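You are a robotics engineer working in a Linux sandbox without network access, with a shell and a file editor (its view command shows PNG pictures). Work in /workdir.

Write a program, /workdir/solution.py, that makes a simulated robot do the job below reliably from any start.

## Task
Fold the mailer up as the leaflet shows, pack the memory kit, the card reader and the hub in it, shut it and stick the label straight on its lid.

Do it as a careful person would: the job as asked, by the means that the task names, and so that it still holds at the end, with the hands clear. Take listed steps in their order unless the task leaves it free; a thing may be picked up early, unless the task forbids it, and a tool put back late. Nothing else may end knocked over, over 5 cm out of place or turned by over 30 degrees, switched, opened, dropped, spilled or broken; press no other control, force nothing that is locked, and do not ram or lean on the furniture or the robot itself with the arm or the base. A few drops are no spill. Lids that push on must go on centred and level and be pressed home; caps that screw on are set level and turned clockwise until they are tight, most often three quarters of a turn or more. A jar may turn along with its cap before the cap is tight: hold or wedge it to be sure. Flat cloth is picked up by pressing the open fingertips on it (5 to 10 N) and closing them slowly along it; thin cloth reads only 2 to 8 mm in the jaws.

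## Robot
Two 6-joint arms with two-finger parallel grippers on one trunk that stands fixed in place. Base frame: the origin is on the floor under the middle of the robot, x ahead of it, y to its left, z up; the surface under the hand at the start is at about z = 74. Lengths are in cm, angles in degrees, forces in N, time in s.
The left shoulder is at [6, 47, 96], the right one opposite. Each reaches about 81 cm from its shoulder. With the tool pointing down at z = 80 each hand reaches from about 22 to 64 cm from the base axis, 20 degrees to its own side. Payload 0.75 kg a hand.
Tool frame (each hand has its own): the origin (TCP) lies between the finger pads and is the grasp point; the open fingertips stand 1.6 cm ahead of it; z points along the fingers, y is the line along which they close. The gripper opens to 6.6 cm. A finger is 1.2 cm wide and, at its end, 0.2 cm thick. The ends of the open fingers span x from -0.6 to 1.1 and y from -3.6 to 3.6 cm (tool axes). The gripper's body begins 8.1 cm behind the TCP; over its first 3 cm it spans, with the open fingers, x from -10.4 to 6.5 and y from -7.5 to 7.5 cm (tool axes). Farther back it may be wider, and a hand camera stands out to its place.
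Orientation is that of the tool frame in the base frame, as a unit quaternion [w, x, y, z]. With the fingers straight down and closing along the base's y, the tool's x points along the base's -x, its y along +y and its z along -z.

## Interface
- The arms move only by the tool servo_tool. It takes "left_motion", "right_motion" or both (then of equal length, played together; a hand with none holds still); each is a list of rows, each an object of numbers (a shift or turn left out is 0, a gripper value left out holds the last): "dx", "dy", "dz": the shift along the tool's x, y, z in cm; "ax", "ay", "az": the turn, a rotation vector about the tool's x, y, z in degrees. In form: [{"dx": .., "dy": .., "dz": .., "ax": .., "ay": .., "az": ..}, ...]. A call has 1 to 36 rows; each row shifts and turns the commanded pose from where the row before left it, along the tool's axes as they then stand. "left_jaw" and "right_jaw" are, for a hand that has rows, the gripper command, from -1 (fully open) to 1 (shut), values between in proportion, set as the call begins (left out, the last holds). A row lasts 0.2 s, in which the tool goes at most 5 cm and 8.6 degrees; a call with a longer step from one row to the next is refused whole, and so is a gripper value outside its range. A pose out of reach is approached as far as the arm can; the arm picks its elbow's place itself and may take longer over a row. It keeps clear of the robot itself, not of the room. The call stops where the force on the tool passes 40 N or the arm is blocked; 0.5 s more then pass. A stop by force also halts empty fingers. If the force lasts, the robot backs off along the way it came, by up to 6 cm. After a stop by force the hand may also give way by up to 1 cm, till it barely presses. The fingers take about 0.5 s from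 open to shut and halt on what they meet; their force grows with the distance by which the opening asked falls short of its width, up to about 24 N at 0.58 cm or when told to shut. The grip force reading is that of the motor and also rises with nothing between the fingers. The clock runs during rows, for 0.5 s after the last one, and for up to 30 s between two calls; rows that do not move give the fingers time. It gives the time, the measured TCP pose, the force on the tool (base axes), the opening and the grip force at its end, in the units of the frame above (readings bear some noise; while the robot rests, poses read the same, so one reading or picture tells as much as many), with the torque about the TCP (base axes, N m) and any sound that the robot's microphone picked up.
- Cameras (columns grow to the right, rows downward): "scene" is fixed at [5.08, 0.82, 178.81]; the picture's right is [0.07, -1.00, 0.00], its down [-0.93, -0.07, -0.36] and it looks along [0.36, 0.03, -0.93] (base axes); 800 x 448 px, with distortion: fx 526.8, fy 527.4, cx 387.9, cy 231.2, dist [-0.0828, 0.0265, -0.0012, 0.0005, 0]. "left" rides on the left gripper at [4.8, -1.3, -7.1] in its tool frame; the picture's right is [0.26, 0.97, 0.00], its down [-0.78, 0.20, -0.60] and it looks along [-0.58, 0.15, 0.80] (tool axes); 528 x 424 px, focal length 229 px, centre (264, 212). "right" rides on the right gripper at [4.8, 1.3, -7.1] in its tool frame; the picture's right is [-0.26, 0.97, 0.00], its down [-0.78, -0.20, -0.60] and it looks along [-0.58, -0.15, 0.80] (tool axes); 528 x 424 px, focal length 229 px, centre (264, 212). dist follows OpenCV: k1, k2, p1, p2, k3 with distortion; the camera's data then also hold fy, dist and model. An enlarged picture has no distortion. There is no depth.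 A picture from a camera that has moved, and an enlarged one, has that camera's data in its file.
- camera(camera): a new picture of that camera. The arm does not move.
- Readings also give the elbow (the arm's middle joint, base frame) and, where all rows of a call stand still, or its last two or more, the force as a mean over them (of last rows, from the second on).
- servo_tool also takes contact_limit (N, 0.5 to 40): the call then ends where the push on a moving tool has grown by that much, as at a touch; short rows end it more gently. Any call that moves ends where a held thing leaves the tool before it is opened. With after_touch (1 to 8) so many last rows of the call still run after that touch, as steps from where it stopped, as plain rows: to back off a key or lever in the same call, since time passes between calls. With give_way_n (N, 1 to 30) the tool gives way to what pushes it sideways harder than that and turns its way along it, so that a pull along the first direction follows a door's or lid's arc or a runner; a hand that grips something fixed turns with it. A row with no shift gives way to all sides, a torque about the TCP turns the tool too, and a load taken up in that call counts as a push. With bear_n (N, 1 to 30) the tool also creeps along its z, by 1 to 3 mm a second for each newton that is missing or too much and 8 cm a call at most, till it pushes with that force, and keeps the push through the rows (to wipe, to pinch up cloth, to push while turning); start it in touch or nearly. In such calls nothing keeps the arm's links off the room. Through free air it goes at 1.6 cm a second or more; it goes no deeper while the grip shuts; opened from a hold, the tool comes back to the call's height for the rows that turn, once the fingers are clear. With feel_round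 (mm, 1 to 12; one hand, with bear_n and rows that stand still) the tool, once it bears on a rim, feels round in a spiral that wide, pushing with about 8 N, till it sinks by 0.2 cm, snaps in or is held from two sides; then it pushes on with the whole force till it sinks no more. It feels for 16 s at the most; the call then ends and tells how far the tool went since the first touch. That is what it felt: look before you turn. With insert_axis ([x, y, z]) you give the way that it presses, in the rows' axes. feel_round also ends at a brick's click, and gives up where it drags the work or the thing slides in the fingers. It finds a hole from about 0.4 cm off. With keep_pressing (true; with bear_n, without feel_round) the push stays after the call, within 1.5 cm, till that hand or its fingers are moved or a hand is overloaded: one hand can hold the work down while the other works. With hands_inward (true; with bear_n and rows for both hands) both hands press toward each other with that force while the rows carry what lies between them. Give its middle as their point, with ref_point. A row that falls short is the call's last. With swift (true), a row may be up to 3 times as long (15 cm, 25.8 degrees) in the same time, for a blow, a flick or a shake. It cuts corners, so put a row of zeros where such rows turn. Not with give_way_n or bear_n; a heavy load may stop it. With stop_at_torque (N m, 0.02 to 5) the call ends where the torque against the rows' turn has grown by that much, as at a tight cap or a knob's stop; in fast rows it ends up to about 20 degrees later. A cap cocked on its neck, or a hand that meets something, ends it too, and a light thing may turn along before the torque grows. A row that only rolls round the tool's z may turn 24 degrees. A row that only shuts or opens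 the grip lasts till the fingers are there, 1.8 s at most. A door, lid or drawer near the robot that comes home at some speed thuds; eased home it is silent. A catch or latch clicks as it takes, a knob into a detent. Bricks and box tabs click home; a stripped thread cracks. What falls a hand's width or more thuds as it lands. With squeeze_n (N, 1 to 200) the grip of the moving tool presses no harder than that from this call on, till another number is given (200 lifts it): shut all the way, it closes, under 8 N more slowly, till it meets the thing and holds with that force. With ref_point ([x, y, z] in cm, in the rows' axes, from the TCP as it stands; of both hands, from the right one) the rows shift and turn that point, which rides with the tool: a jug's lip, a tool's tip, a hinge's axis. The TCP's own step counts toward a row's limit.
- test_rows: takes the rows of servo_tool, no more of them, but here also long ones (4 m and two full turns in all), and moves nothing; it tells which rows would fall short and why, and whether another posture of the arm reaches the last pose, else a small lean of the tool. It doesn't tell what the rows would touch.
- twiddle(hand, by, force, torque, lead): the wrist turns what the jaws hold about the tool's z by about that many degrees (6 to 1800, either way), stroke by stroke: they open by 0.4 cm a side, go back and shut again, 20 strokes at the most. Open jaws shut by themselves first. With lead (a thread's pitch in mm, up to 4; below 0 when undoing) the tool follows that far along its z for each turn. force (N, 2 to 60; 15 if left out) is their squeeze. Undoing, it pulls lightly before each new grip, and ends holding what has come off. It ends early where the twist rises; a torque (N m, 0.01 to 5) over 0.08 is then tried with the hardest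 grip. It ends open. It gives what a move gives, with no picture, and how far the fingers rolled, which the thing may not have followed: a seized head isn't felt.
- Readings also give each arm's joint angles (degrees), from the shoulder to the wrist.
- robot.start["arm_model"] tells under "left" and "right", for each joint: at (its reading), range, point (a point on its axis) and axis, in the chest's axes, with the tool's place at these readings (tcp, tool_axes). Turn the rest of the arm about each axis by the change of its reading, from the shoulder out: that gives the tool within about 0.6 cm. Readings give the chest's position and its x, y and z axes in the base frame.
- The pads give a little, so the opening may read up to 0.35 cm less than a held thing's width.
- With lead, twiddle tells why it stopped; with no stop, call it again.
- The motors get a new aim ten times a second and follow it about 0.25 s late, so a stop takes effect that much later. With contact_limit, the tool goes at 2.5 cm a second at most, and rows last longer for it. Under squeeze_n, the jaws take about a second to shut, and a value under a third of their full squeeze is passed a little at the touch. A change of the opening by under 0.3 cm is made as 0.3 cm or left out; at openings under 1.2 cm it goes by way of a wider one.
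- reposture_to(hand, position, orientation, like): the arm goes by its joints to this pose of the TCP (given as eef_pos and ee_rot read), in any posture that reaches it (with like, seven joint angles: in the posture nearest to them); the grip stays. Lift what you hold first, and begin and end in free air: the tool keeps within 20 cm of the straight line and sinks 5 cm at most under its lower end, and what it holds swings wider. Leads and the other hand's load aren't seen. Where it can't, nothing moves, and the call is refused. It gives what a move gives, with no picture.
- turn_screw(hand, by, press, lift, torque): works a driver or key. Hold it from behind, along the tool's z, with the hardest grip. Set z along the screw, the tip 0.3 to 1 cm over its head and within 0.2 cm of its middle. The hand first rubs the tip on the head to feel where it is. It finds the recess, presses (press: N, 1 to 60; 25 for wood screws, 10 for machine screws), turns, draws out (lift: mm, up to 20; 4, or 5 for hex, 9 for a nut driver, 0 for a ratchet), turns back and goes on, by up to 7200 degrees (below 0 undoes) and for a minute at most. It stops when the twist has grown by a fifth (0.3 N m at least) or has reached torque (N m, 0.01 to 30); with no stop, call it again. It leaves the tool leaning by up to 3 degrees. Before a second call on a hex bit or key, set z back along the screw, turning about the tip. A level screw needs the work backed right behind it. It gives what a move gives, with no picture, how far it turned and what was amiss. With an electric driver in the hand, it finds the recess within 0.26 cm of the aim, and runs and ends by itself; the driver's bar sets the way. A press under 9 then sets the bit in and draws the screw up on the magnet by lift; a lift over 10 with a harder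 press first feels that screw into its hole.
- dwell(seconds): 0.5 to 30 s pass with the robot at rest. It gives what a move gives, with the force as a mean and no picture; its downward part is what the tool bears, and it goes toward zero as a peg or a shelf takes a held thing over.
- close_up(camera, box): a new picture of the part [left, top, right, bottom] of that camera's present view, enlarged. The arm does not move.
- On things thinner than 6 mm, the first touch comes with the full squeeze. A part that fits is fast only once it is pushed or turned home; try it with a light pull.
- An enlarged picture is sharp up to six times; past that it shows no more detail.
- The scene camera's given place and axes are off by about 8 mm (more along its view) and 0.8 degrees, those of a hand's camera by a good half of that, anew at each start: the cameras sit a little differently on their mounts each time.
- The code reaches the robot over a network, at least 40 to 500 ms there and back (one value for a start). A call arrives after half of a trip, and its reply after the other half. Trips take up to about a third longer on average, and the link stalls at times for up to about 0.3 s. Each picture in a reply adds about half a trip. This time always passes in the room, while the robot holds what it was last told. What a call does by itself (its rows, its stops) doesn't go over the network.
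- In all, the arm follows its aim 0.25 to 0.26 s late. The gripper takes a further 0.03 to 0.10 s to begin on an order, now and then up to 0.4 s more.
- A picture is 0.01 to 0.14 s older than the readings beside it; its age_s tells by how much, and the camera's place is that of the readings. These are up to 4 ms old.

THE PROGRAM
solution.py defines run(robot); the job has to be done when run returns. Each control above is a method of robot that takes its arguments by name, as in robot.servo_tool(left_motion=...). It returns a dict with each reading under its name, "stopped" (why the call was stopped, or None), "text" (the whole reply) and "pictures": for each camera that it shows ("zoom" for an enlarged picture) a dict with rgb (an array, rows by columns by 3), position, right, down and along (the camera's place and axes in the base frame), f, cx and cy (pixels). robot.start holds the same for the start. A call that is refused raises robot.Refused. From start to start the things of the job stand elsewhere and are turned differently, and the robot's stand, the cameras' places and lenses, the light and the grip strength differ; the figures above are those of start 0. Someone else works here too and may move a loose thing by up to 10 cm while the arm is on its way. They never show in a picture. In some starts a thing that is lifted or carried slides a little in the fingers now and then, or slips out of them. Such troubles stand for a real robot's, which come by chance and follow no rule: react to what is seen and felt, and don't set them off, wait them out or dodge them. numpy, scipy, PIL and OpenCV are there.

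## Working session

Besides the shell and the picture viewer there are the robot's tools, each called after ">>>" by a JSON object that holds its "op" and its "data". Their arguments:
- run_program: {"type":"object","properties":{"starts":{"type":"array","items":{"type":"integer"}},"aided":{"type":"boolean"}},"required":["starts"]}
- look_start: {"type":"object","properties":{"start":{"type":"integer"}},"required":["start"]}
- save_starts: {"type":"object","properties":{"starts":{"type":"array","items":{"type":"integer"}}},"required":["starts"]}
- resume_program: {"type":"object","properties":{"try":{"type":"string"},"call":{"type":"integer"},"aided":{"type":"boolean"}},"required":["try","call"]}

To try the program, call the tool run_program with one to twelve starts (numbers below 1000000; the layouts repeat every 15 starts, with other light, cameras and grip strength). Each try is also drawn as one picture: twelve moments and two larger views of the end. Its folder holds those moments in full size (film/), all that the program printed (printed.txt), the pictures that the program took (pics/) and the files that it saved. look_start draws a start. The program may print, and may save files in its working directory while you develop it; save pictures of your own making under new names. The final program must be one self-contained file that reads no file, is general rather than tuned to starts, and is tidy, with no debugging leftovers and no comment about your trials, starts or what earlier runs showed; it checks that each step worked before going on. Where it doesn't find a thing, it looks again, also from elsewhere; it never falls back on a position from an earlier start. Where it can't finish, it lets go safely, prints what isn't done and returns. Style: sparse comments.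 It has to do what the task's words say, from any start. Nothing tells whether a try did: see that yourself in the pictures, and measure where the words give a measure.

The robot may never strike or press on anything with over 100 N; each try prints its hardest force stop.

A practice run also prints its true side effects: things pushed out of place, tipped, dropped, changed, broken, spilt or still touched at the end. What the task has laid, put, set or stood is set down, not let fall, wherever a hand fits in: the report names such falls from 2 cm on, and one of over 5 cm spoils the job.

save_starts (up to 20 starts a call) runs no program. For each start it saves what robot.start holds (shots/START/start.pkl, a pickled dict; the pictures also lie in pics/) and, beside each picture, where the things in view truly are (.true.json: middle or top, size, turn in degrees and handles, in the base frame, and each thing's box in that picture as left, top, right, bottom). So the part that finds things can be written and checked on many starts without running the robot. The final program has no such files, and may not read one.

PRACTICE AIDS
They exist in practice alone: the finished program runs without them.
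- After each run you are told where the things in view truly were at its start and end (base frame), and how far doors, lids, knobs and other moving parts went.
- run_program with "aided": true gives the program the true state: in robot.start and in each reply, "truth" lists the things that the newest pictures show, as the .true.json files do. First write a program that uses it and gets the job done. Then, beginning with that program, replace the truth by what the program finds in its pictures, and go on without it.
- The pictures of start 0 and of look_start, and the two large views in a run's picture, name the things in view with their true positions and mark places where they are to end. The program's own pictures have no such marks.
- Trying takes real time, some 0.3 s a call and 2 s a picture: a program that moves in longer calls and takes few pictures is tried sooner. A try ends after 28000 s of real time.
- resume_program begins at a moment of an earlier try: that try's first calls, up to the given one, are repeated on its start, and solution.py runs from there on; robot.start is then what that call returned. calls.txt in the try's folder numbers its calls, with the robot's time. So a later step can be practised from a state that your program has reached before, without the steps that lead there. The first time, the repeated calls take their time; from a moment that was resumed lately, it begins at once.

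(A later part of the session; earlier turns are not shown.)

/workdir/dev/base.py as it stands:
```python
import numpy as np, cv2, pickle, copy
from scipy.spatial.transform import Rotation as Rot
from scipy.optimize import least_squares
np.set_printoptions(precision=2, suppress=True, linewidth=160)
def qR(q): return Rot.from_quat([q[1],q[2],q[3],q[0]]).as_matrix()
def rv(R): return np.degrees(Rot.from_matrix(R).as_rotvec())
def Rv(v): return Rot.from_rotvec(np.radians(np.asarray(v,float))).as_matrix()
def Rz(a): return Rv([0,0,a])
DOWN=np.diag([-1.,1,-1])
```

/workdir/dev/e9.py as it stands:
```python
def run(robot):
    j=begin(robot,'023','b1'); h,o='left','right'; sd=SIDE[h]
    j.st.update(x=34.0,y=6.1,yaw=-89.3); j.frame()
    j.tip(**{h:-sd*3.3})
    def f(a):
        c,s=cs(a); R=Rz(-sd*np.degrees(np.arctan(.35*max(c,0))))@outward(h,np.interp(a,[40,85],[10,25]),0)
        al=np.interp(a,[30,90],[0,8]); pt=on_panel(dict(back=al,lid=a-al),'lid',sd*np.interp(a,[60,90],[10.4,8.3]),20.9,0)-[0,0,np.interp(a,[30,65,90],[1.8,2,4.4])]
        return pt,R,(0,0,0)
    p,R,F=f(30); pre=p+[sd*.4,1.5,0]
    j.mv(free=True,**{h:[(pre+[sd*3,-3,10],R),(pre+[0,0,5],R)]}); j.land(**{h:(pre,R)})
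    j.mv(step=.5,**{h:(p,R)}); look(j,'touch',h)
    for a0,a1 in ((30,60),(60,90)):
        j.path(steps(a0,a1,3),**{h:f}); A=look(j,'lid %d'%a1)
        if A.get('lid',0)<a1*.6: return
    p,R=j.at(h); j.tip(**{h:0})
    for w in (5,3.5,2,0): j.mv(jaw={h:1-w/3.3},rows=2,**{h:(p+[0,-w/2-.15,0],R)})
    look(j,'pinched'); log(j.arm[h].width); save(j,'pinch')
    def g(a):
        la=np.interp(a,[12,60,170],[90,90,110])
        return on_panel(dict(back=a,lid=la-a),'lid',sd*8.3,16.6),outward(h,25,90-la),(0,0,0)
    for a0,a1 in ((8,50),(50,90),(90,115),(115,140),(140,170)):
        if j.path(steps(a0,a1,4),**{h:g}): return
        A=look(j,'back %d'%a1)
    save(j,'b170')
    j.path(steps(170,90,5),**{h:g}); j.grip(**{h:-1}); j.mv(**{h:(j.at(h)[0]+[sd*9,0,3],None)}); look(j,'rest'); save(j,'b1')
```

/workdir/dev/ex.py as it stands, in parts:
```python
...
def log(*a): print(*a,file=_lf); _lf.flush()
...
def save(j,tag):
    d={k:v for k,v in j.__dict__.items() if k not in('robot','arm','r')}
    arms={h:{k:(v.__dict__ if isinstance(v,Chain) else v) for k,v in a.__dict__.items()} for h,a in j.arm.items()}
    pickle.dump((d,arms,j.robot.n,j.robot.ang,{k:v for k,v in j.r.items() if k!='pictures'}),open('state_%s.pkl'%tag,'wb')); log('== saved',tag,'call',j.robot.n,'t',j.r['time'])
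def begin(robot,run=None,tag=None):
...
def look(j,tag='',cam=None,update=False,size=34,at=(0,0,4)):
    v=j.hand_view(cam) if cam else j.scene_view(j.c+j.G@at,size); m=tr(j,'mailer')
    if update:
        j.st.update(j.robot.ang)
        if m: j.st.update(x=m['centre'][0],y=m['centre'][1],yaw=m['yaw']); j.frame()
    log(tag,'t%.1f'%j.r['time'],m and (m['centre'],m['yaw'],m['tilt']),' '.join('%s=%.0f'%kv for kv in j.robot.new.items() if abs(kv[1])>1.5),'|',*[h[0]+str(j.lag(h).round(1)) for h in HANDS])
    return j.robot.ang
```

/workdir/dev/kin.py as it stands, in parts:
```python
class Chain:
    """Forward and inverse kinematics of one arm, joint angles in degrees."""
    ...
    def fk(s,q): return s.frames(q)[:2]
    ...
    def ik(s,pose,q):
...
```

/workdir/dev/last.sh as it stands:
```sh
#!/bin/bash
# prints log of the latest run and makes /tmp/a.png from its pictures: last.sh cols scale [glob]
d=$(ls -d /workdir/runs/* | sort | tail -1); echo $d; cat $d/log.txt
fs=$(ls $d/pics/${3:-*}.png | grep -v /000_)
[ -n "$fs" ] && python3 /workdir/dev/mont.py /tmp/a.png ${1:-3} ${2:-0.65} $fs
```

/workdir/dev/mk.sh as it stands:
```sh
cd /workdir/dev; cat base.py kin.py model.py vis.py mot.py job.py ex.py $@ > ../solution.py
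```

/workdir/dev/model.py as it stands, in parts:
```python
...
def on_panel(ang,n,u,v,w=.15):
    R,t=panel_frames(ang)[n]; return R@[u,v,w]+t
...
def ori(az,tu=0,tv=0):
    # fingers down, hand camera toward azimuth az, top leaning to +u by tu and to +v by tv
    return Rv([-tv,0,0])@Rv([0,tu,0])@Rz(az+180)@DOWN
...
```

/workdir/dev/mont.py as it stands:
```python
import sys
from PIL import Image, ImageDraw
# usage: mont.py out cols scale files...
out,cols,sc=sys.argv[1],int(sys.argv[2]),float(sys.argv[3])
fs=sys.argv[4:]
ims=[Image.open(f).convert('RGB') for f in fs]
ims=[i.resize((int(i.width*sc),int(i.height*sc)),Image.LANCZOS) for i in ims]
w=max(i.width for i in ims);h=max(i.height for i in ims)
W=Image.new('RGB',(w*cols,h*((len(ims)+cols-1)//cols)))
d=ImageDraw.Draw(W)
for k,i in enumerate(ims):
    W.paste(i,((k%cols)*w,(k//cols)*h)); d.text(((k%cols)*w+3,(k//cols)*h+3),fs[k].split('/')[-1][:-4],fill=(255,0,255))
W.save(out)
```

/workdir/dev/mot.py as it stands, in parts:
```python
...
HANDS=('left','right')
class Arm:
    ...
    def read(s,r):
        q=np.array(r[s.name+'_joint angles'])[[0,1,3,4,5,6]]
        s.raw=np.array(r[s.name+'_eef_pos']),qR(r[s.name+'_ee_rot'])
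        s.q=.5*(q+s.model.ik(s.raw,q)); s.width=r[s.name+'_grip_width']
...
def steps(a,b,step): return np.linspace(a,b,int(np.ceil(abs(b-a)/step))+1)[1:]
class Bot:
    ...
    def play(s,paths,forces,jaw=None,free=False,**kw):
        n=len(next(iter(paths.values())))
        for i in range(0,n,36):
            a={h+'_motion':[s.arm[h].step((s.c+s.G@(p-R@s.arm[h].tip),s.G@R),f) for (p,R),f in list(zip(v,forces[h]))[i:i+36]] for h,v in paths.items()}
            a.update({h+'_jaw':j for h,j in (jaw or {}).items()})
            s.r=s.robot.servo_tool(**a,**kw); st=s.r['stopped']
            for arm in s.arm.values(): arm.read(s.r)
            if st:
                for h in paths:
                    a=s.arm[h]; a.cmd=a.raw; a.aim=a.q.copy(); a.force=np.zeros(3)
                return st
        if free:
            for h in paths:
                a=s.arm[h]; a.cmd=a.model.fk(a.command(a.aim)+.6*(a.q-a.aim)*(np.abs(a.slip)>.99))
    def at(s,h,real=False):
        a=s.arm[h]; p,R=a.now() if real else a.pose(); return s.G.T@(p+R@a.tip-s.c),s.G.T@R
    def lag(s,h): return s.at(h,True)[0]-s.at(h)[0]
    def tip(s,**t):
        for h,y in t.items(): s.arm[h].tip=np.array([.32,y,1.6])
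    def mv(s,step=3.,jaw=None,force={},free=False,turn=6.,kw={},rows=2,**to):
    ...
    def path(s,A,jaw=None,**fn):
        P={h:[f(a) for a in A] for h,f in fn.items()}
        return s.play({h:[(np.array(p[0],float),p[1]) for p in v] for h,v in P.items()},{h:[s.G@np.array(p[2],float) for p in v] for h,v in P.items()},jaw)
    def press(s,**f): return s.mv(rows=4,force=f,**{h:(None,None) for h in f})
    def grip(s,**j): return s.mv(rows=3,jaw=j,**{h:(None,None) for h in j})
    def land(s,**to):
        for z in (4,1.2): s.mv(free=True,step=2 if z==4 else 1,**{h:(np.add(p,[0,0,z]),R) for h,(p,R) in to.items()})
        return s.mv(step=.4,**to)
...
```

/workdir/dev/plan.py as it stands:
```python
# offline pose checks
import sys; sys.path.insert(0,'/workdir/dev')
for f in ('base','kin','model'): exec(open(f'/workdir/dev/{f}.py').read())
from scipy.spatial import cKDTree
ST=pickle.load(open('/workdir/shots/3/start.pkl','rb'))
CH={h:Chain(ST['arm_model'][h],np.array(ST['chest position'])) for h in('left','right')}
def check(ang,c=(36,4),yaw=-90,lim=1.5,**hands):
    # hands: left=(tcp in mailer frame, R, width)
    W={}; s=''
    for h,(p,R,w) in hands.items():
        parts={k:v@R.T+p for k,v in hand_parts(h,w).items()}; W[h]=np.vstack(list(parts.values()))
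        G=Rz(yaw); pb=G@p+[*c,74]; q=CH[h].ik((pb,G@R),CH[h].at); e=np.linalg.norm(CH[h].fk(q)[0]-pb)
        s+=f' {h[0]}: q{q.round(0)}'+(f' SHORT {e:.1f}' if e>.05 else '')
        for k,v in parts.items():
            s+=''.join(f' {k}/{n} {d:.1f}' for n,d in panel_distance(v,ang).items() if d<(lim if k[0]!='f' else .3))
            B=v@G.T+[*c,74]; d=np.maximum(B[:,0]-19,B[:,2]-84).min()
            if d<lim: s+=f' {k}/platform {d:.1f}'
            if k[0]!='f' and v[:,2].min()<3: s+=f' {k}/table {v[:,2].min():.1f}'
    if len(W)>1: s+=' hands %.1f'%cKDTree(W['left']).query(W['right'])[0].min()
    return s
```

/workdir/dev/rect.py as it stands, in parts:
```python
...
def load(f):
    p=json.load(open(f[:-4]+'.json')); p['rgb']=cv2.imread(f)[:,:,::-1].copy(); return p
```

View /workdir/start0/pics/000_scene.png

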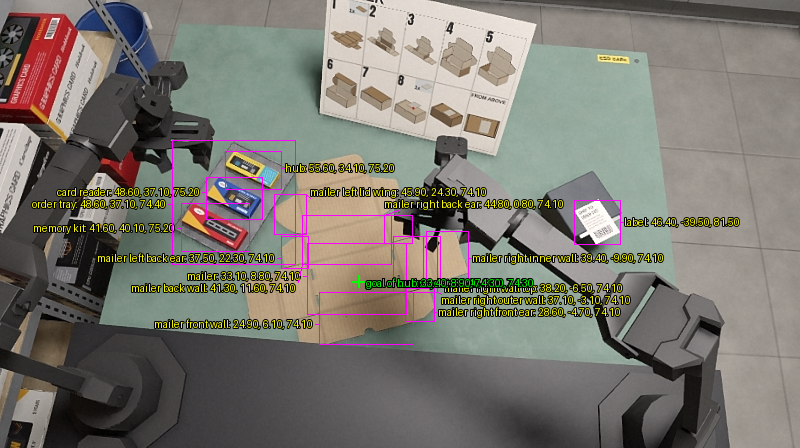

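```bash
cd /workdir; cat runs/024_start3/log.txt; ls runs/024_start3 runs/024_start3/pics runs/024_start3/film | tail -50; cat runs/023_start3/log.txt; tail -15 runs/024_start3/calls.txt | cut -c1-200
```

```text
touch t117.8 ([33.8, 6.0, 74.1], -89.0, 0) lid=30 | l[-0.  -0.2 -0.5] r[-0.3 -0.1 -0.1]
lid 60 t120.9 ([33.6, 6.1, 74.3], -87.0, 1) lid=45 back=6 | l[-0.3  0.2 -0.3] r[-0.3 -0.2 -0.1]
lid 90 t124.0 ([28.9, 3.6, 74.2], -85.0, 0) back=6 lid=44 | l[-0.3  0.1 -0.2] r[-0.3 -0.2 -0.1]
runs/024_start3:
calls.txt
film
film.png
log.txt
pics
printed.txt
solution.py

runs/024_start3/film:
00_63s.png
01_68s.png
02_74s.png
03_83s.png
04_88s.png
05_93s.png
06_93s.png
07_99s.png
08_106s.png
09_112s.png
10_121s.png
11_125s.png

runs/024_start3/pics:
100_zoom.json
100_zoom.png
107_left.json
107_left.png
110_zoom.json
110_zoom.png
112_zoom.json
112_zoom.png
touch t74.5 ([34.1, 5.8, 74.1], -90.0, 0)  | l[-0.1  0.3  0. ] r[-0.2 -0.1 -0.2]
lid 45 t78.6 ([33.8, 5.9, 74.1], -89.0, 0) wingL=5 lid=19 back=16 | l[-0.6  0.6 -0.1] r[-0.3 -0.2 -0.2]
lid 90 t82.7 ([33.8, 5.9, 74.1], -89.0, 0) wingL=4 lid=63 | l[-2.4  3.6  2. ] r[-0.3 -0.1 -0.1]
== saved l90 call 60 t 82.7
pinched t87.6 ([33.8, 5.9, 74.1], -89.0, 0) lid=62 | l[-2.4  3.8  2. ] r[-0.3 -0.1 -0.1]
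0.21
== saved pinch call 65 t 87.6
  !! 66 90.0 ['stopped in row 5 (left hand): the held thing left the tool; the commanded pose is now the measured one']
back 50 t90.0 ([33.8, 6.0, 74.1], -89.0, 0) lid=30 | l[0. 0. 0.] r[-0.3 -0.1 -0.1]
back 90 t93.2 ([33.8, 6.0, 74.1], -89.0, 0)  | l[0.2 0.2 0.5] r[-0.3 -0.1 -0.1]
back 115 t95.6 ([33.8, 6.0, 74.1], -89.0, 0)  | l[0.1 0.1 0.5] r[-0.4 -0.1 -0.1]
back 140 t98.7 ([33.8, 6.0, 74.1], -89.0, 0)  | l[0.1 0.2 0.5] r[-0.4 -0.1 -0.1]
back 170 t101.5 ([33.8, 6.0, 74.1], -89.0, 0)  | l[0.1 0.3 0.5] r[-0.3 -0.1 -0.1]
== saved b170 call 75 t 101.5
rest t109.6 ([33.8, 6.0, 74.1], -89.0, 0)  | l[ 0.3 -0.   0.6] r[-0.3 -0.2 -0.1]
== saved b1 call 79 t 109.6
75 101.8 s close_up
76 105.9 s servo_tool
77 108.0 s servo_tool
78 109.6 s servo_tool
79 109.8 s close_up
80 112.3 s servo_tool
81 113.4 s servo_tool
82 114.8 s servo_tool
83 116.1 s servo_tool
84 117.8 s servo_tool
85 118.0 s camera
86 120.9 s servo_tool
87 121.1 s close_up
88 124.0 s servo_tool
89 124.3 s close_up
```

```bash
cd /workdir; python3 dev/mont.py /tmp/a.png 2 0.9 runs/024_start3/pics/107_left.png runs/024_start3/pics/110_zoom.png runs/024_start3/pics/112_zoom.png runs/024_start3/film/10_121s.png
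```

```text
(no output)
```

View /tmp/a.png

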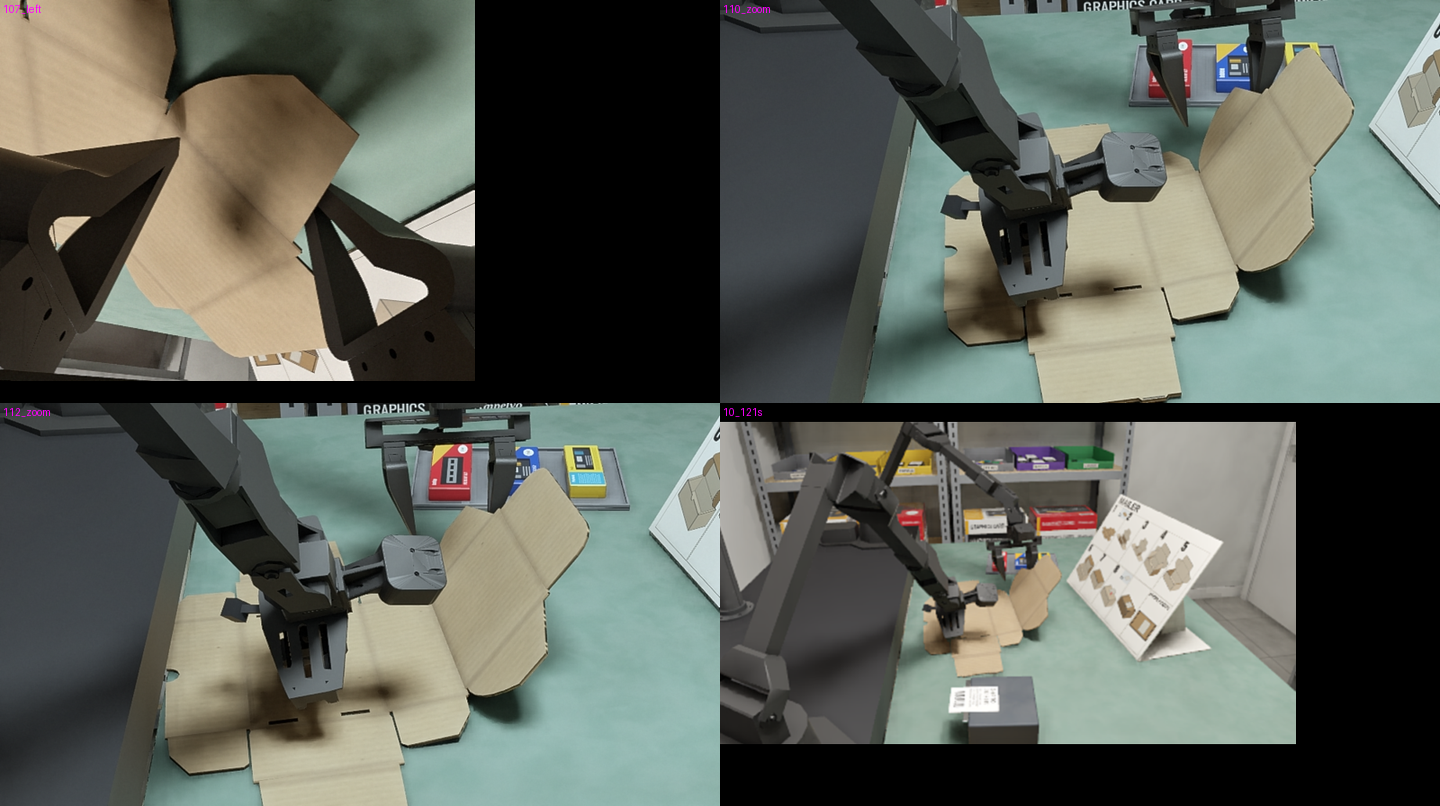

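```bash
cd /workdir; cat > /tmp/t.py <<'E'
exec(open('/workdir/dev/plan.py').read())
for tag in ('l90','b1'):
    d,arms,n,ang,r=pickle.load(open('runs/023_start3/state_%s.pkl'%tag,'rb'))
    a=arms['right']; print(r['right_force'],r['right_eef_pos'],a['cmd'][0],a['force'],a['aim'],a['q'],a['slip'],a['tip'],r['right_grip_width'])
    m=CH['right']; qc=m.ik(a['cmd'],a['aim']); print('cmd-q',qc-a['q'],'cmd-aim',qc-a['aim'])
    c=Chain.__new__(Chain); c.__dict__=a['chain']; p,R=c.fk(a['q']); print(p+R@a['tip'],p+R@[-.17,0,1.6],p+R@[.81,0,1.68],R)
print(r['text'])
E
python3 /tmp/t.py
```

```text
[-3.7, -6.6, 20.0] [29.55, 2.33, 75.76] [29.31  1.28 74.08] [  1.  -0. -16.] [61.   40.12 99.8  58.77 10.4   2.64] [61.2  40.52 99.4  59.95 10.42  1.71] [ 1.  1. -1.  1. -1. -1.] [0.32 0.   1.6 ] 0.0
cmd-q [-0.31  1.36  0.73 -1.25  0.09  0.47] cmd-aim [-0.1   1.76  0.33 -0.07  0.12 -0.46]
[30.17  3.39 74.38] [30.65  3.39 74.46] [29.7   3.44 74.23] [[-0.99 -0.1   0.14]
 [ 0.    0.82  0.58]
 [-0.17  0.57 -0.8 ]]
[-0.3, 0.7, 0.2] [29.57, 2.38, 75.81] [29.31  1.28 74.08] [  1.  -0. -16.] [61.   40.12 99.8  58.77 10.4   2.64] [61.17 40.52 99.44 61.33 10.53  0.5 ] [ 1.  1. -1.  1. -1. -1.] [0.32 0.   1.6 ] 0.0
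cmd-q [-0.27  1.36  0.7  -2.63 -0.02  1.69] cmd-aim [-0.1   1.76  0.33 -0.07  0.12 -0.46]
[30.14  3.44 74.41] [30.62  3.43 74.49] [29.67  3.49 74.26] [[-0.99 -0.09  0.14]
 [ 0.    0.81  0.58]
 [-0.17  0.57 -0.8 ]]
time: 109.6
left_eef_pos: [39.19, 23.33, 90.73]
left_ee_rot: [0.198, 0.694, 0.68, -0.126]
left_force: [6.0, -3.7, -1.2]
left_ft_torque: [0.07, -0.05, 0.02]
left_grip_width: 6.6
left_grasp_force: 0.1
left_joint angles: [25.2, 7.0, 0.0, 116.4, 31.6, 43.9, -86.6]
left_elbow: [14.69, 42.9, 125.0]
right_eef_pos: [29.57, 2.38, 75.81]
right_ee_rot: [0.077, -0.022, 0.951, 0.299]
right_force: [-0.3, 0.7, 0.2]
right_ft_torque: [-0.02, 0.02, -0.06]
right_grip_width: 0.0
right_grasp_force: 22.3
right_joint angles: [61.2, 40.5, 0.0, 99.5, 61.8, 10.5, 0.1]
right_elbow: [17.6, -26.02, 114.89]
left joints allow a turn about the tool's z of: [80.0, -260.0]
chest position: [-0.01, 0.0, 96.0]
chest axes: [[1.0, 0.0, 0.0], [0.0, 1.0, 0.0], [0.0, 0.0, 1.0]]
```

```bash
cd /workdir; python3 - <<'E'
s=open('dev/mot.py').read()
s=s.replace("""                for h in paths:
                    a=s.arm[h]; a.cmd=a.raw; a.aim=a.q.copy(); a.force=np.zeros(3)
""","""                for a in s.arm.values(): a.cmd=a.raw; a.aim=a.q.copy(); a.force=np.zeros(3)
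""")
open('dev/mot.py','w').write(s)
s=open('dev/e9.py').read()
s=s.replace("    j.tip(**{h:-sd*3.3})\n","""    a=j.arm[o]; a.cmd=a.raw; a.aim=a.q.copy(); a.force=np.zeros(3); j.press(**{o:(0,0,-14)}); log(j.r['right_force'])
    j.tip(**{h:-sd*3.3})
""")
open('dev/e9.py','w').write(s)
s=open('dev/ex.py').read()
s=s.replace("*[h[0]+str(j.lag(h).round(1)) for h in HANDS])","*[h[0]+str(j.lag(h).round(1))+' F'+str((j.G.T@j.r[h+'_force']).round(0)) for h in HANDS])")
open('dev/ex.py','w').write(s)
E
sh dev/mk.sh e9.py
```

```text
(no output)
```

>>> {"op": "resume_program", "data": {"try": "runs/023_start3", "call": 79, "aided": true}}

```text
start 3: the program ran to its end; ended at 153 s after 30 calls; force stops 0; side effects: none; picture: runs/025_start3/film.png
truly, at the start (base frame, cm): mailer middle [35.4, 11.3, 74.1], turned -87.0 degrees; memory kit middle [45.4, 42.0, 75.2], turned 82.0 degrees; mailer inside top [35.8, 11.3, 74.3], turned -87.0 degrees; card reader middle [52.9, 40.9, 75.2], turned 82.0 degrees; hub middle [60.5, 39.9, 75.2], turned 82.0 degrees; label middle [32.9, -32.3, 81.5], turned -95.0 degrees; mailer right outer wall middle [35.9, -1.3, 74.1], turned to -0.0 degrees (shut 90.0, open 0.0); mailer right wall top middle [36.1, -4.8, 74.1], turned to 0.0 degrees (shut 90.0, open 0.0); mailer right inner wall middle [36.2, -8.4, 74.1], turned to 0.0 degrees (shut 90.0, open 0.0); mailer right front ear middle [27.4, -0.4, 74.1], turned to -0.0 degrees (shut 90.0, open 0.0); mailer right back ear middle [44.4, 0.3, 74.1], turned to 0.0 degrees (shut 90.0, open 0.0); mailer left inner wall middle [34.5, 31.0, 74.1], turned to 0.0 degrees (shut 90.0, open 0.0); mailer left wall top middle [34.6, 27.5, 74.1], turned to 0.0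 degrees (shut 90.0, open 0.0); order tray middle [52.9, 40.9, 74.4], turned 82.0 degrees; mailer left back ear middle [43.3, 23.1, 74.1], turned to 0.0 degrees (shut 90.0, open 0.0); mailer front wall middle [26.7, 10.9, 74.1], turned to 0.0 degrees (shut 90.0, open 0.0)
truly, at the end (base frame, cm): mailer middle [35.0, 7.5, 74.1], turned -83.0 degrees; memory kit middle [45.4, 42.0, 75.2], turned 82.0 degrees; mailer inside top [35.4, 7.6, 74.3], turned -83.0 degrees; card reader middle [52.9, 40.9, 75.2], turned 82.0 degrees; hub middle [60.5, 39.9, 75.2], turned 82.0 degrees; label middle [32.9, -32.3, 81.5], turned -95.0 degrees; mailer front wall middle [26.5, 6.4, 74.2], turned to 1.2 degrees (shut 90.0, open 0.0); mailer right front ear middle [28.0, -4.9, 74.3], turned to 1.2 degrees (shut 90.0, open 0.0); mailer right outer wall middle [36.6, -5.0, 74.2], turned to 0.7 degrees (shut 90.0, open 0.0); mailer left lid wing middle [44.8, 19.5, 83.5], turned to 1.0 degrees (shut 90.0, open 0.0); mailer right wall top middle [37.1, -8.5, 74.2], turned to 0.3 degrees (shut 90.0, open 0.0); mailer back wall middle [42.9, 8.5, 76.2], turned to 39.4 degrees (shut 90.0, open 0.0); mailer right back ear middle [44.2, -2.8, 76.1], turned to 0.1 degrees (shut 90.0, open 0.0); mailer left front ear middle [25.1, 17.7, 74.2], turned to 0.0 degrees (shut 90.0, open 0.0); mailer right inner wall middle [37.5, -12.0, 74.3], turned to 0.2 degrees (shut 90.0, open 0.0); mailer left outer wall middle [33.4, 20.0, 74.2], turned to 0.1 degrees (shut 90.0, open 0.0)
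truly, parts that move: mailer right outer wall turns from 90 (shut) to 0 (open) degrees: -0 at the start, -0 to 2 on the way, 0.7 at the end; mailer right wall top turns from 90 (shut) to 0 (open) degrees: 0 at the start, 0 to 0.3 on the way, 0.3 at the end; mailer right inner wall turns from 90 (shut) to 0 (open) degrees: 0 at the start, 0 to 0.2 on the way, 0.2 at the end; mailer right front ear turns from 90 (shut) to 0 (open) degrees: -0 at the start, -0 to 1.2 on the way, 1.2 at the end; mailer right back ear turns from 90 (shut) to 0 (open) degrees: 0 at the start, 0 to 0.1 on the way, 0.1 at the end; mailer left inner wall turns from 90 (shut) to 0 (open) degrees: 0 at the start, 0 to 0 on the way, 0 at the end; mailer left wall top turns from 90 (shut) to 0 (open) degrees: 0 at the start, 0 to 0.1 on the way, 0.1 at the end; mailer left back ear turns from 90 (shut) to 0 (open) degrees: 0 at the start, 0 to 0.1 on the way, 0.1 at the end
```

```bash
cd /workdir; dev/last.sh 3 0.6 '*zoom'
```

```text
/workdir/runs/025_start3
[-1.6, -2.6, 8.2]
touch t119.2 ([33.8, 6.0, 74.1], -89.0, 0) lid=30 | l[-0.  -0.2 -0.4] F[ 6. 10. -4.] r[-0.   0.  -0.1] F[ 4. -0. 10.]
lid 60 t122.3 ([33.8, 6.0, 74.2], -89.0, 0) lid=49 back=7 | l[-0.1  0.3 -0.2] F[ 6.  8. -4.] r[-0.   0.  -0.1] F[ 4. -2. 11.]
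lid 90 t125.4 ([33.8, 6.0, 74.1], -89.0, 0) wingL=2 lid=73 back=9 | l[-0.4  0.7  0.2] F[ 3.  8. -1.] r[-0.  0. -0.] F[ 3. -1. 10.]
pinched t130.4 ([33.8, 6.0, 74.1], -89.0, 0) lid=81 back=8 | l[-0.2  0.1 -0. ] F[-5. -9.  1.] r[-0.   0.1 -0. ] F[ 4.  0. 10.]
0.23
== saved pinch call 95 t 130.4
back 50 t133.8 ([33.5, 6.3, 75.1], -87.0, 10) front=10 lid=64 outerR=2 back=16 | l[-0.8  0.8 -0.3] F[ 2. 10. -4.] r[-0.3 -0.2  0.1] F[ 2. -2. 12.]
back 90 t136.9 ([33.1, 6.6, 74.8], -85.0, 7) wingL=-2 front=7 lid=41 outerR=2 back=51 | l[-1.3  1.6  0.1] F[-0. 11. -2.] r[-0.4 -0.5  0.1] F[ 1. -1. 10.]
back 115 t139.4 ([32.9, 6.6, 74.1], -84.0, 0) wingL=-3 lid=26 back=78 | l[-1.2  2.   0.3] F[ 0. 11.  0.] r[-0.4 -0.6 -0. ] F[ 3. -3. 12.]
back 140 t142.0 ([32.8, 6.7, 74.1], -83.0, 0) lid=30 back=80 | l[-1.2  3.6  2. ] F[-4. 12. 14.] r[-0.3 -0.7 -0.1] F[ 4. -3. 13.]
back 170 t144.7 ([32.7, 6.7, 74.1], -82.0, 0) wingL=3 lid=57 back=61 | l[-1.2  6.2  4. ] F[-15.  15.  33.] r[-0.3 -0.7 -0. ] F[ 5. -4. 12.]
== saved b170 call 105 t 144.7
rest t152.8 ([35.0, 7.5, 74.1], -83.0, 0) back=39 | l[-2.8  4.6  4.3] F[ 3.  7. -1.] r[-0.5 -0.1  0.6] F[0. 1. 1.]
== saved b1 call 109 t 152.8
```

View /tmp/a.png

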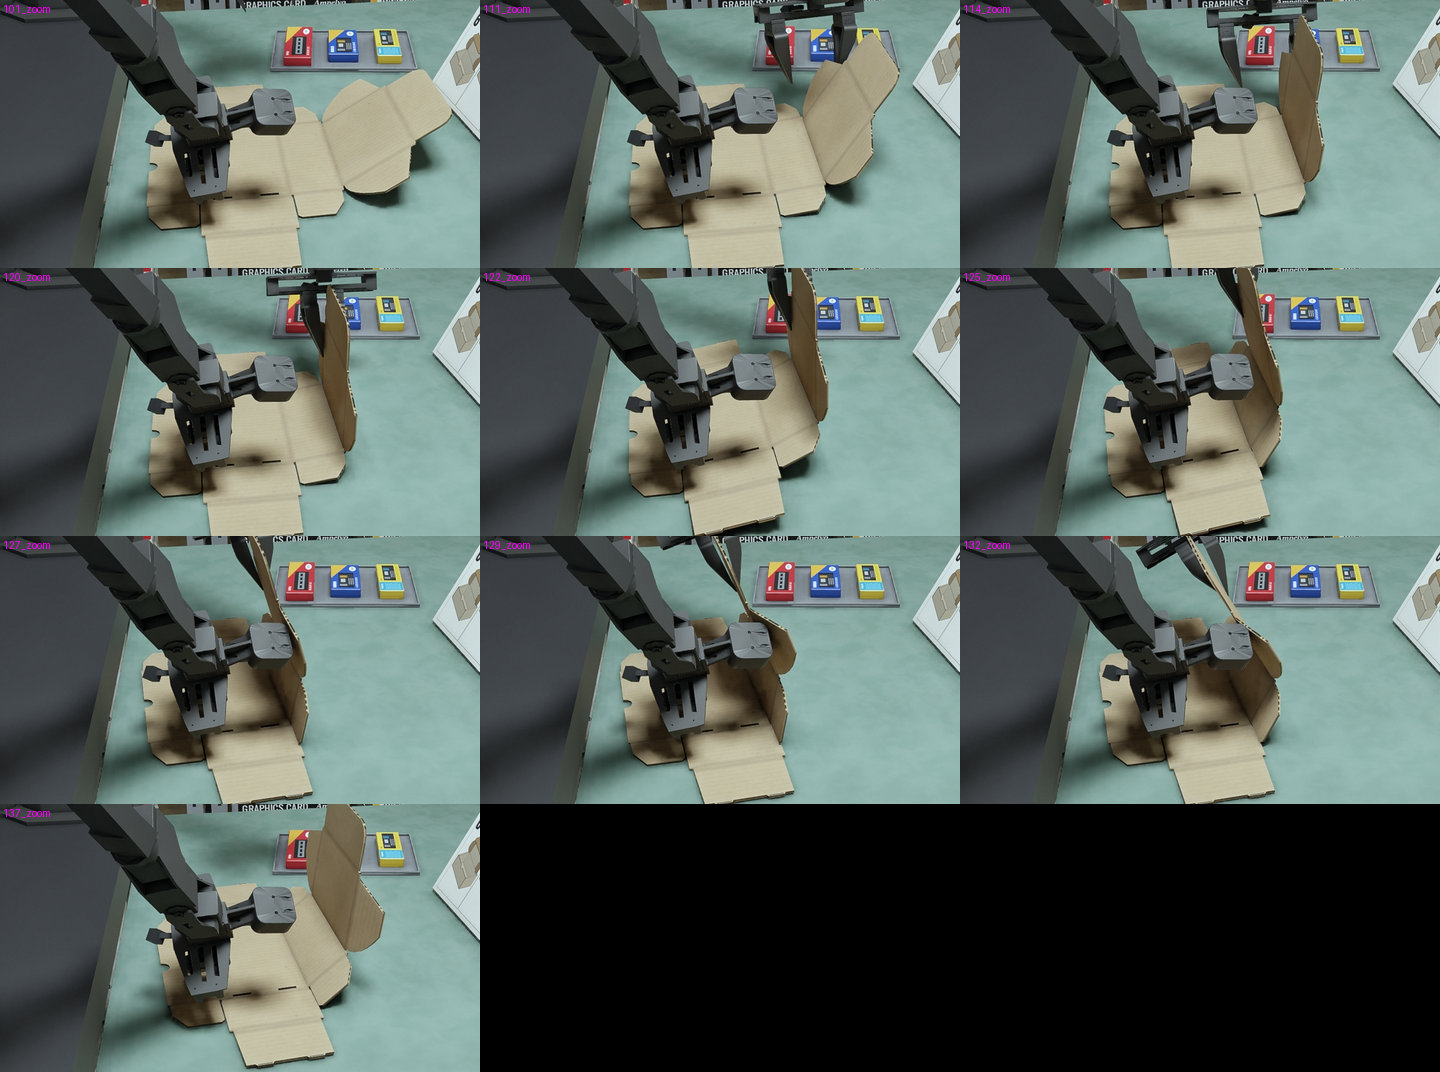

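```bash
cd /workdir; cat > /tmp/t.py <<'E'
exec(open('/workdir/dev/plan.py').read())
SIDE={'left':-1,'right':1}
def outward(h,lean=0,tv=0,roll=0): return ori(90-SIDE[h]*(90+roll),SIDE[h]*lean,tv)
T=lambda p,R,w=0:(np.array(p)-R@[.32,0,1.6],R,w)
for lean,tv,roll in((25,-20,0),(30,-15,0),(35,-15,20),(35,-15,-20),(20,-25,-20)):
  print(lean,tv,roll)
  for a,la in((90,90),(130,95),(170,100)):
    ang=dict(back=a,lid=la-a)
    print('  ',a,check(ang,(34,6),left=T(on_panel(ang,'lid',-8.3,16.6),outward('left',25,90-la),.3),right=T((1,-3.8,.3),outward('right',lean,tv,roll))))
E
python3 /tmp/t.py
```

```text
25 -20 0
   90  l: q[ 36.  21. 103.  29.  45. -74.] f+/lid -0.0 f+/wingL 0.0 f-/lid 0.0 f-/wingL -0.0 r: q[ 68.  44.  90. -26.  17.  -3.] f+/floor -0.1 f-/floor -0.1 rail/platform -0.2 hands 10.3
   130  l: q[ 41.  15. 116.  30.  32. -74.] f+/lid 0.0 f+/wingL 0.0 f-/lid -0.0 f-/wingL -0.0 r: q[ 68.  44.  90. -26.  17.  -3.] f+/floor -0.1 f-/floor -0.1 rail/lid 0.1 rail/flap 1.4 rail/wingR 0.5 rail/platform -0.2 hands 7.2
   170  l: q[ 46.  17. 125.  38.  17. -81.] f+/lid -0.0 f+/wingL -0.0 f-/lid -0.0 f-/wingL 0.0 r: q[ 68.  44.  90. -26.  17.  -3.] f+/floor -0.1 f-/floor -0.1 rail/lid -0.1 rail/flap -0.1 rail/wingR 0.2 rail/platform -0.2 hands 3.0
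30 -15 0
   90  l: q[ 36.  21. 103.  29.  45. -74.] f+/lid -0.0 f+/wingL 0.0 f-/lid 0.0 f-/wingL -0.0 r: q[ 65.  43.  93.   2.  11. -31.] f+/floor -0.1 f-/floor -0.1 rail/platform 0.7 hands 10.7
   130  l: q[ 41.  15. 116.  30.  32. -74.] f+/lid 0.0 f+/wingL 0.0 f-/lid -0.0 f-/wingL -0.0 r: q[ 65.  43.  93.   2.  11. -31.] f+/floor -0.1 f-/floor -0.1 rail/lid -0.1 rail/flap 0.9 rail/wingR -0.0 rail/platform 0.7 hands 7.2
   170  l: q[ 46.  17. 125.  38.  17. -81.] f+/lid -0.0 f+/wingL -0.0 f-/lid -0.0 f-/wingL 0.0 r: q[ 65.  43.  93.   2.  11. -31.] f+/floor -0.1 f-/floor -0.1 rail/lid -0.1 rail/flap 0.1 rail/wingR 0.0 rail/platform 0.7 wrist/lid 1.2 wrist/flap 1.3 wrist/wingR 1.2 hands 3.9
35 -15 20
   90  l: q[ 36.  21. 103.  29.  45. -74.] f+/lid -0.0 f+/wingL 0.0 f-/lid 0.0 f-/wingL -0.0 r: q[ 64.  43.  96.  44.   5. -53.] f+/floor -0.1 f-/floor -0.1 rail/platform 0.8 cam/table 2.9 hands 10.6
   130  l: q[ 41.  15. 116.  30.  32. -74.] f+/lid 0.0 f+/wingL 0.0 f-/lid -0.0 f-/wingL -0.0 r: q[ 64.  43.  96.  44.   5. -53.] f+/floor -0.1 f-/floor -0.1 rail/lid -0.1 rail/wingR -0.1 rail/platform 0.8 cam/table 2.9 hands 7.9
   170  l: q[ 46.  17. 125.  38.  17. -81.] f+/lid -0.0 f+/wingL -0.0 f-/lid -0.0 f-/wingL 0.0 r: q[ 64.  43.  96.  44.   5. -53.] f+/floor -0.1 f-/floor -0.1 f-/lid -0.1 rail/lid -0.1 rail/flap -0.0 rail/wingR -0.1 rail/platform 0.8 cam/table 2.9 mount/lid 1.4 mount/flap -0.1 wrist/lid 0.8 wrist/flap 0.5 wrist/wingR 1.1 hands 5.4
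35 -15 -20
   90  l: q[ 36.  21. 103.  29.  45. -74.] f+/lid -0.0 f+/wingL 0.0 f-/lid 0.0 f-/wingL -0.0 r: q[ 64.  42.  96.  44.   5. -94.] f+/floor -0.1 f-/floor -0.1 rail/platform 0.5 cam/table 3.0 hands 11.4
   130  l: q[ 41.  15. 116.  30.  32. -74.] f+/lid 0.0 f+/wingL 0.0 f-/lid -0.0 f-/wingL -0.0 r: q[ 64.  42.  96.  44.   5. -94.] f+/floor -0.1 f-/floor -0.1 rail/lid -0.1 rail/wingR -0.0 rail/platform 0.5 cam/table 3.0 hands 10.2
   170  l: q[ 46.  17. 125.  38.  17. -81.] f+/lid -0.0 f+/wingL -0.0 f-/lid -0.0 f-/wingL 0.0 r: q[ 64.  42.  96.  44.   5. -94.] f+/floor -0.1 f-/floor -0.1 f-/lid -0.1 rail/lid -0.1 rail/flap -0.1 rail/wingR 0.1 rail/platform 0.5 cam/wingR 1.2 cam/table 3.0 wrist/lid 1.0 wrist/flap 1.3 wrist/wingR 0.6 hands 6.6
20 -25 -20
   90  l: q[ 36.  21. 103.  29.  45. -74.] f+/lid -0.0 f+/wingL 0.0 f-/lid 0.0 f-/wingL -0.0 r: q[ 71.  45.  88. -39.  25. -11.] f+/floor -0.1 f-/floor -0.0 rail/platform -1.3 mount/platform 0.7 hands 10.3
   130  l: q[ 41.  15. 116.  30.  32. -74.] f+/lid 0.0 f+/wingL 0.0 f-/lid -0.0 f-/wingL -0.0 r: q[ 71.  45.  88. -39.  25. -11.] f+/floor -0.1 f-/floor -0.0 rail/lid 1.3 rail/platform -1.3 mount/platform 0.7 hands 7.8
   170  l: q[ 46.  17. 125.  38.  17. -81.] f+/lid -0.0 f+/wingL -0.0 f-/lid -0.0 f-/wingL 0.0 r: q[ 71.  45.  88. -39.  25. -11.] f+/floor -0.1 f-/floor -0.0 rail/lid -0.1 rail/flap -0.1 rail/platform -1.3 mount/platform 0.7 hands 6.1
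```

```bash
cd /workdir; cat > dev/e10.py <<'E'
def run(robot):
    j=begin(robot,'025','pinch'); h,o='left','right'; sd=SIDE[h]
    p,R=j.at(o); H=((sd*2,-2.5,.4),outward(o,25,-12))
    j.press(**{o:(0,0,0)}); j.mv(free=True,**{o:[(p+[0,0,3],R),(np.add(H[0],[0,0,4]),H[1])]}); j.land(**{o:H}); j.press(**{o:(0,0,-15)}); look(j,'hold')
    def g(a):
        la=np.interp(a,[12,60,80,100,125,170],[90,90,80,70,65,90])
        return on_panel(dict(back=a,lid=la-a),'lid',sd*8.3,16.6),outward(h,25,90-la),(0,0,0)
    for a0,a1 in ((8,50),(50,80),(80,100),(100,125)):
        if j.path(steps(a0,a1,4),**{h:g}): return
        A=look(j,'back %d'%a1)
    save(j,'b125')
    if A['back']<105: return
    j.press(**{o:(0,0,0)}); p,R=j.at(o); j.mv(free=True,**{o:[(p+[0,0,2],R),(p+[-sd*18,0,6],R)]}); look(j,'free')
    for a0,a1 in ((125,150),(150,172)):
        if j.path(steps(a0,a1,4),**{h:g}): return
        A=look(j,'back %d'%a1)
    save(j,'b170')
    j.path(steps(172,95,5),**{h:g}); j.grip(**{h:-1}); j.mv(**{h:(j.at(h)[0]+[sd*9,0,3],None)}); look(j,'rest'); save(j,'b1')
E
sh dev/mk.sh e10.py
```

```text
(no output)
```

>>> {"op": "resume_program", "data": {"try": "runs/025_start3", "call": 95, "aided": true}}

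```text
start 3: the program ran to its end; ended at 171 s after 26 calls; force stops 0; side effects: none; picture: runs/026_start3/film.png
truly, at the start (base frame, cm): mailer middle [35.4, 11.3, 74.1], turned -87.0 degrees; memory kit middle [45.4, 42.0, 75.2], turned 82.0 degrees; mailer inside top [35.8, 11.3, 74.3], turned -87.0 degrees; card reader middle [52.9, 40.9, 75.2], turned 82.0 degrees; hub middle [60.5, 39.9, 75.2], turned 82.0 degrees; label middle [32.9, -32.3, 81.5], turned -95.0 degrees; mailer right outer wall middle [35.9, -1.3, 74.1], turned to -0.0 degrees (shut 90.0, open 0.0); mailer right wall top middle [36.1, -4.8, 74.1], turned to 0.0 degrees (shut 90.0, open 0.0); mailer right inner wall middle [36.2, -8.4, 74.1], turned to 0.0 degrees (shut 90.0, open 0.0); mailer right front ear middle [27.4, -0.4, 74.1], turned to -0.0 degrees (shut 90.0, open 0.0); mailer right back ear middle [44.4, 0.3, 74.1], turned to 0.0 degrees (shut 90.0, open 0.0); mailer left inner wall middle [34.5, 31.0, 74.1], turned to 0.0 degrees (shut 90.0, open 0.0); mailer left wall top middle [34.6, 27.5, 74.1], turned to 0.0 degrees (shut 90.0, open 0.0); order tray middle [52.9, 40.9, 74.4], turned 82.0 degrees; mailer left back ear middle [43.3, 23.1, 74.1], turned to 0.0 degrees (shut 90.0, open 0.0); mailer front wall middle [26.7, 10.9, 74.1], turned to 0.0 degrees (shut 90.0, open 0.0)
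truly, at the end (base frame, cm): mailer middle [33.0, 6.2, 74.1], turned -91.0 degrees; memory kit middle [45.4, 42.0, 75.2], turned 82.0 degrees; mailer inside top [33.4, 6.2, 74.3], turned -91.0 degrees; card reader middle [52.9, 40.9, 75.2], turned 82.0 degrees; hub middle [60.5, 39.9, 75.2], turned 82.0 degrees; label middle [32.9, -32.3, 81.5], turned -95.0 degrees; mailer right wall top middle [32.7, -10.0, 74.2], turned to 0.1 degrees (shut 90.0, open 0.0); mailer right inner wall middle [32.7, -13.5, 74.2], turned to -0.0 degrees (shut 90.0, open 0.0); mailer left lid wing middle [42.5, 16.6, 85.1], turned to 1.4 degrees (shut 90.0, open 0.0); mailer right outer wall middle [32.8, -6.4, 74.2], turned to 0.2 degrees (shut 90.0, open 0.0); mailer right back ear middle [39.2, -5.3, 77.1], turned to -7.5 degrees (shut 90.0, open 0.0); mailer right front ear middle [24.3, -5.0, 74.2], turned to 0.2 degrees (shut 90.0, open 0.0); mailer right lid wing middle [42.2, -4.5, 85.1], turned to 0.0 degrees (shut 90.0, open 0.0); mailer left back ear middle [39.6, 17.5, 77.1], turned to -7.5 degrees (shut 90.0, open 0.0); mailer left wall top middle [33.3, 22.4, 74.2], turned to 0.1 degrees (shut 90.0, open 0.0); mailer left inner wall middle [33.3, 25.9, 74.2], turned to -0.0 degrees (shut 90.0, open 0.0)
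truly, parts that move: mailer right outer wall turns from 90 (shut) to 0 (open) degrees: -0 at the start, -0 to 0.3 on the way, 0.2 at the end; mailer right wall top turns from 90 (shut) to 0 (open) degrees: 0 at the start, 0 to 0.1 on the way, 0.1 at the end; mailer right inner wall turns from 90 (shut) to 0 (open) degrees: 0 at the start, 0 to 0 on the way, -0 at the end; mailer right front ear turns from 90 (shut) to 0 (open) degrees: -0 at the start, -0 to 0.2 on the way, 0.2 at the end; mailer right back ear turns from 90 (shut) to 0 (open) degrees: 0 at the start, -16.7 to 0.1 on the way, -7.5 at the end; mailer left inner wall turns from 90 (shut) to 0 (open) degrees: 0 at the start, 0 to 0 on the way, -0 at the end; mailer left wall top turns from 90 (shut) to 0 (open) degrees: 0 at the start, 0 to 0.1 on the way, 0.1 at the end; mailer left back ear turns from 90 (shut) to 0 (open) degrees: 0 at the start, -16.7 to 0.1 on the way, -7.5 at the end
```

```bash
cd /workdir; dev/last.sh 3 0.6 '*zoom'
```

```text
/workdir/runs/026_start3
hold t142.0 ([34.0, 6.0, 74.1], -89.0, 0) lid=80 back=8 | l[-0.1  0.3 -0. ] F[-3. -5.  1.] r[-0.3 -0.   0. ] F[ 6. -3. 17.]
back 50 t145.3 ([34.0, 6.1, 74.2], -88.0, 0) lid=46 back=44 | l[-0.3  0.4 -0.5] F[ 5. 11. -7.] r[-0.4 -0.1  0.1] F[ 6. -3. 18.]
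back 80 t148.2 ([33.9, 6.1, 74.3], -88.0, 2) front=2 lid=15 back=66 | l[-0.4  0.9 -0.1] F[-3. -4. -2.] r[-0.5 -0.1  0.2] F[ 5. -3. 19.]
back 100 t150.3 ([33.8, 6.2, 74.1], -87.0, 0) lid=-10 back=84 | l[-0.6  1.2  0.1] F[-5. -2. -0.] r[-0.5 -0.2  0.1] F[ 5. -2. 18.]
back 125 t152.8 ([33.8, 6.2, 74.1], -87.0, 0) back=110 lid=-44 | l[-0.4  1.1  0.8] F[-4.  2. 11.] r[-0.5 -0.2  0. ] F[ 5. -2. 19.]
== saved b125 call 110 t 152.8
free t157.0 ([33.6, 6.0, 74.1], -87.0, 0) lid=-46 | l[-0.2  0.7  0.7] F[-4.  2. 11.] r[-0.1  0.  -0.1] F[-7.  4. -3.]
back 150 t159.6 ([33.6, 5.6, 74.1], -87.0, 0) wingL=-3 lid=-58 earBL=-2 earBR=-2 | l[0.3 0.3 1.1] F[-0.  2. 11.] r[-0.  -0.1 -0.1] F[-6.  4. -3.]
back 172 t162.2 ([34.3, 4.7, 74.1], -88.0, 0) earBL=-17 lid=-53 earBR=-17 | l[1.3 1.1 2.7] F[-4. -3. 26.] r[ 0.  -0.1 -0.1] F[-6.  4. -4.]
== saved b170 call 117 t 162.2
rest t170.3 ([33.0, 6.2, 74.1], -91.0, 0) earBR=-8 earBL=-8 | l[-0.1  0.1 -0.2] F[ 4.  7. -2.] r[ 0.1 -0.  -0.1] F[-3.  2. -3.]
== saved b1 call 121 t 170.3
```

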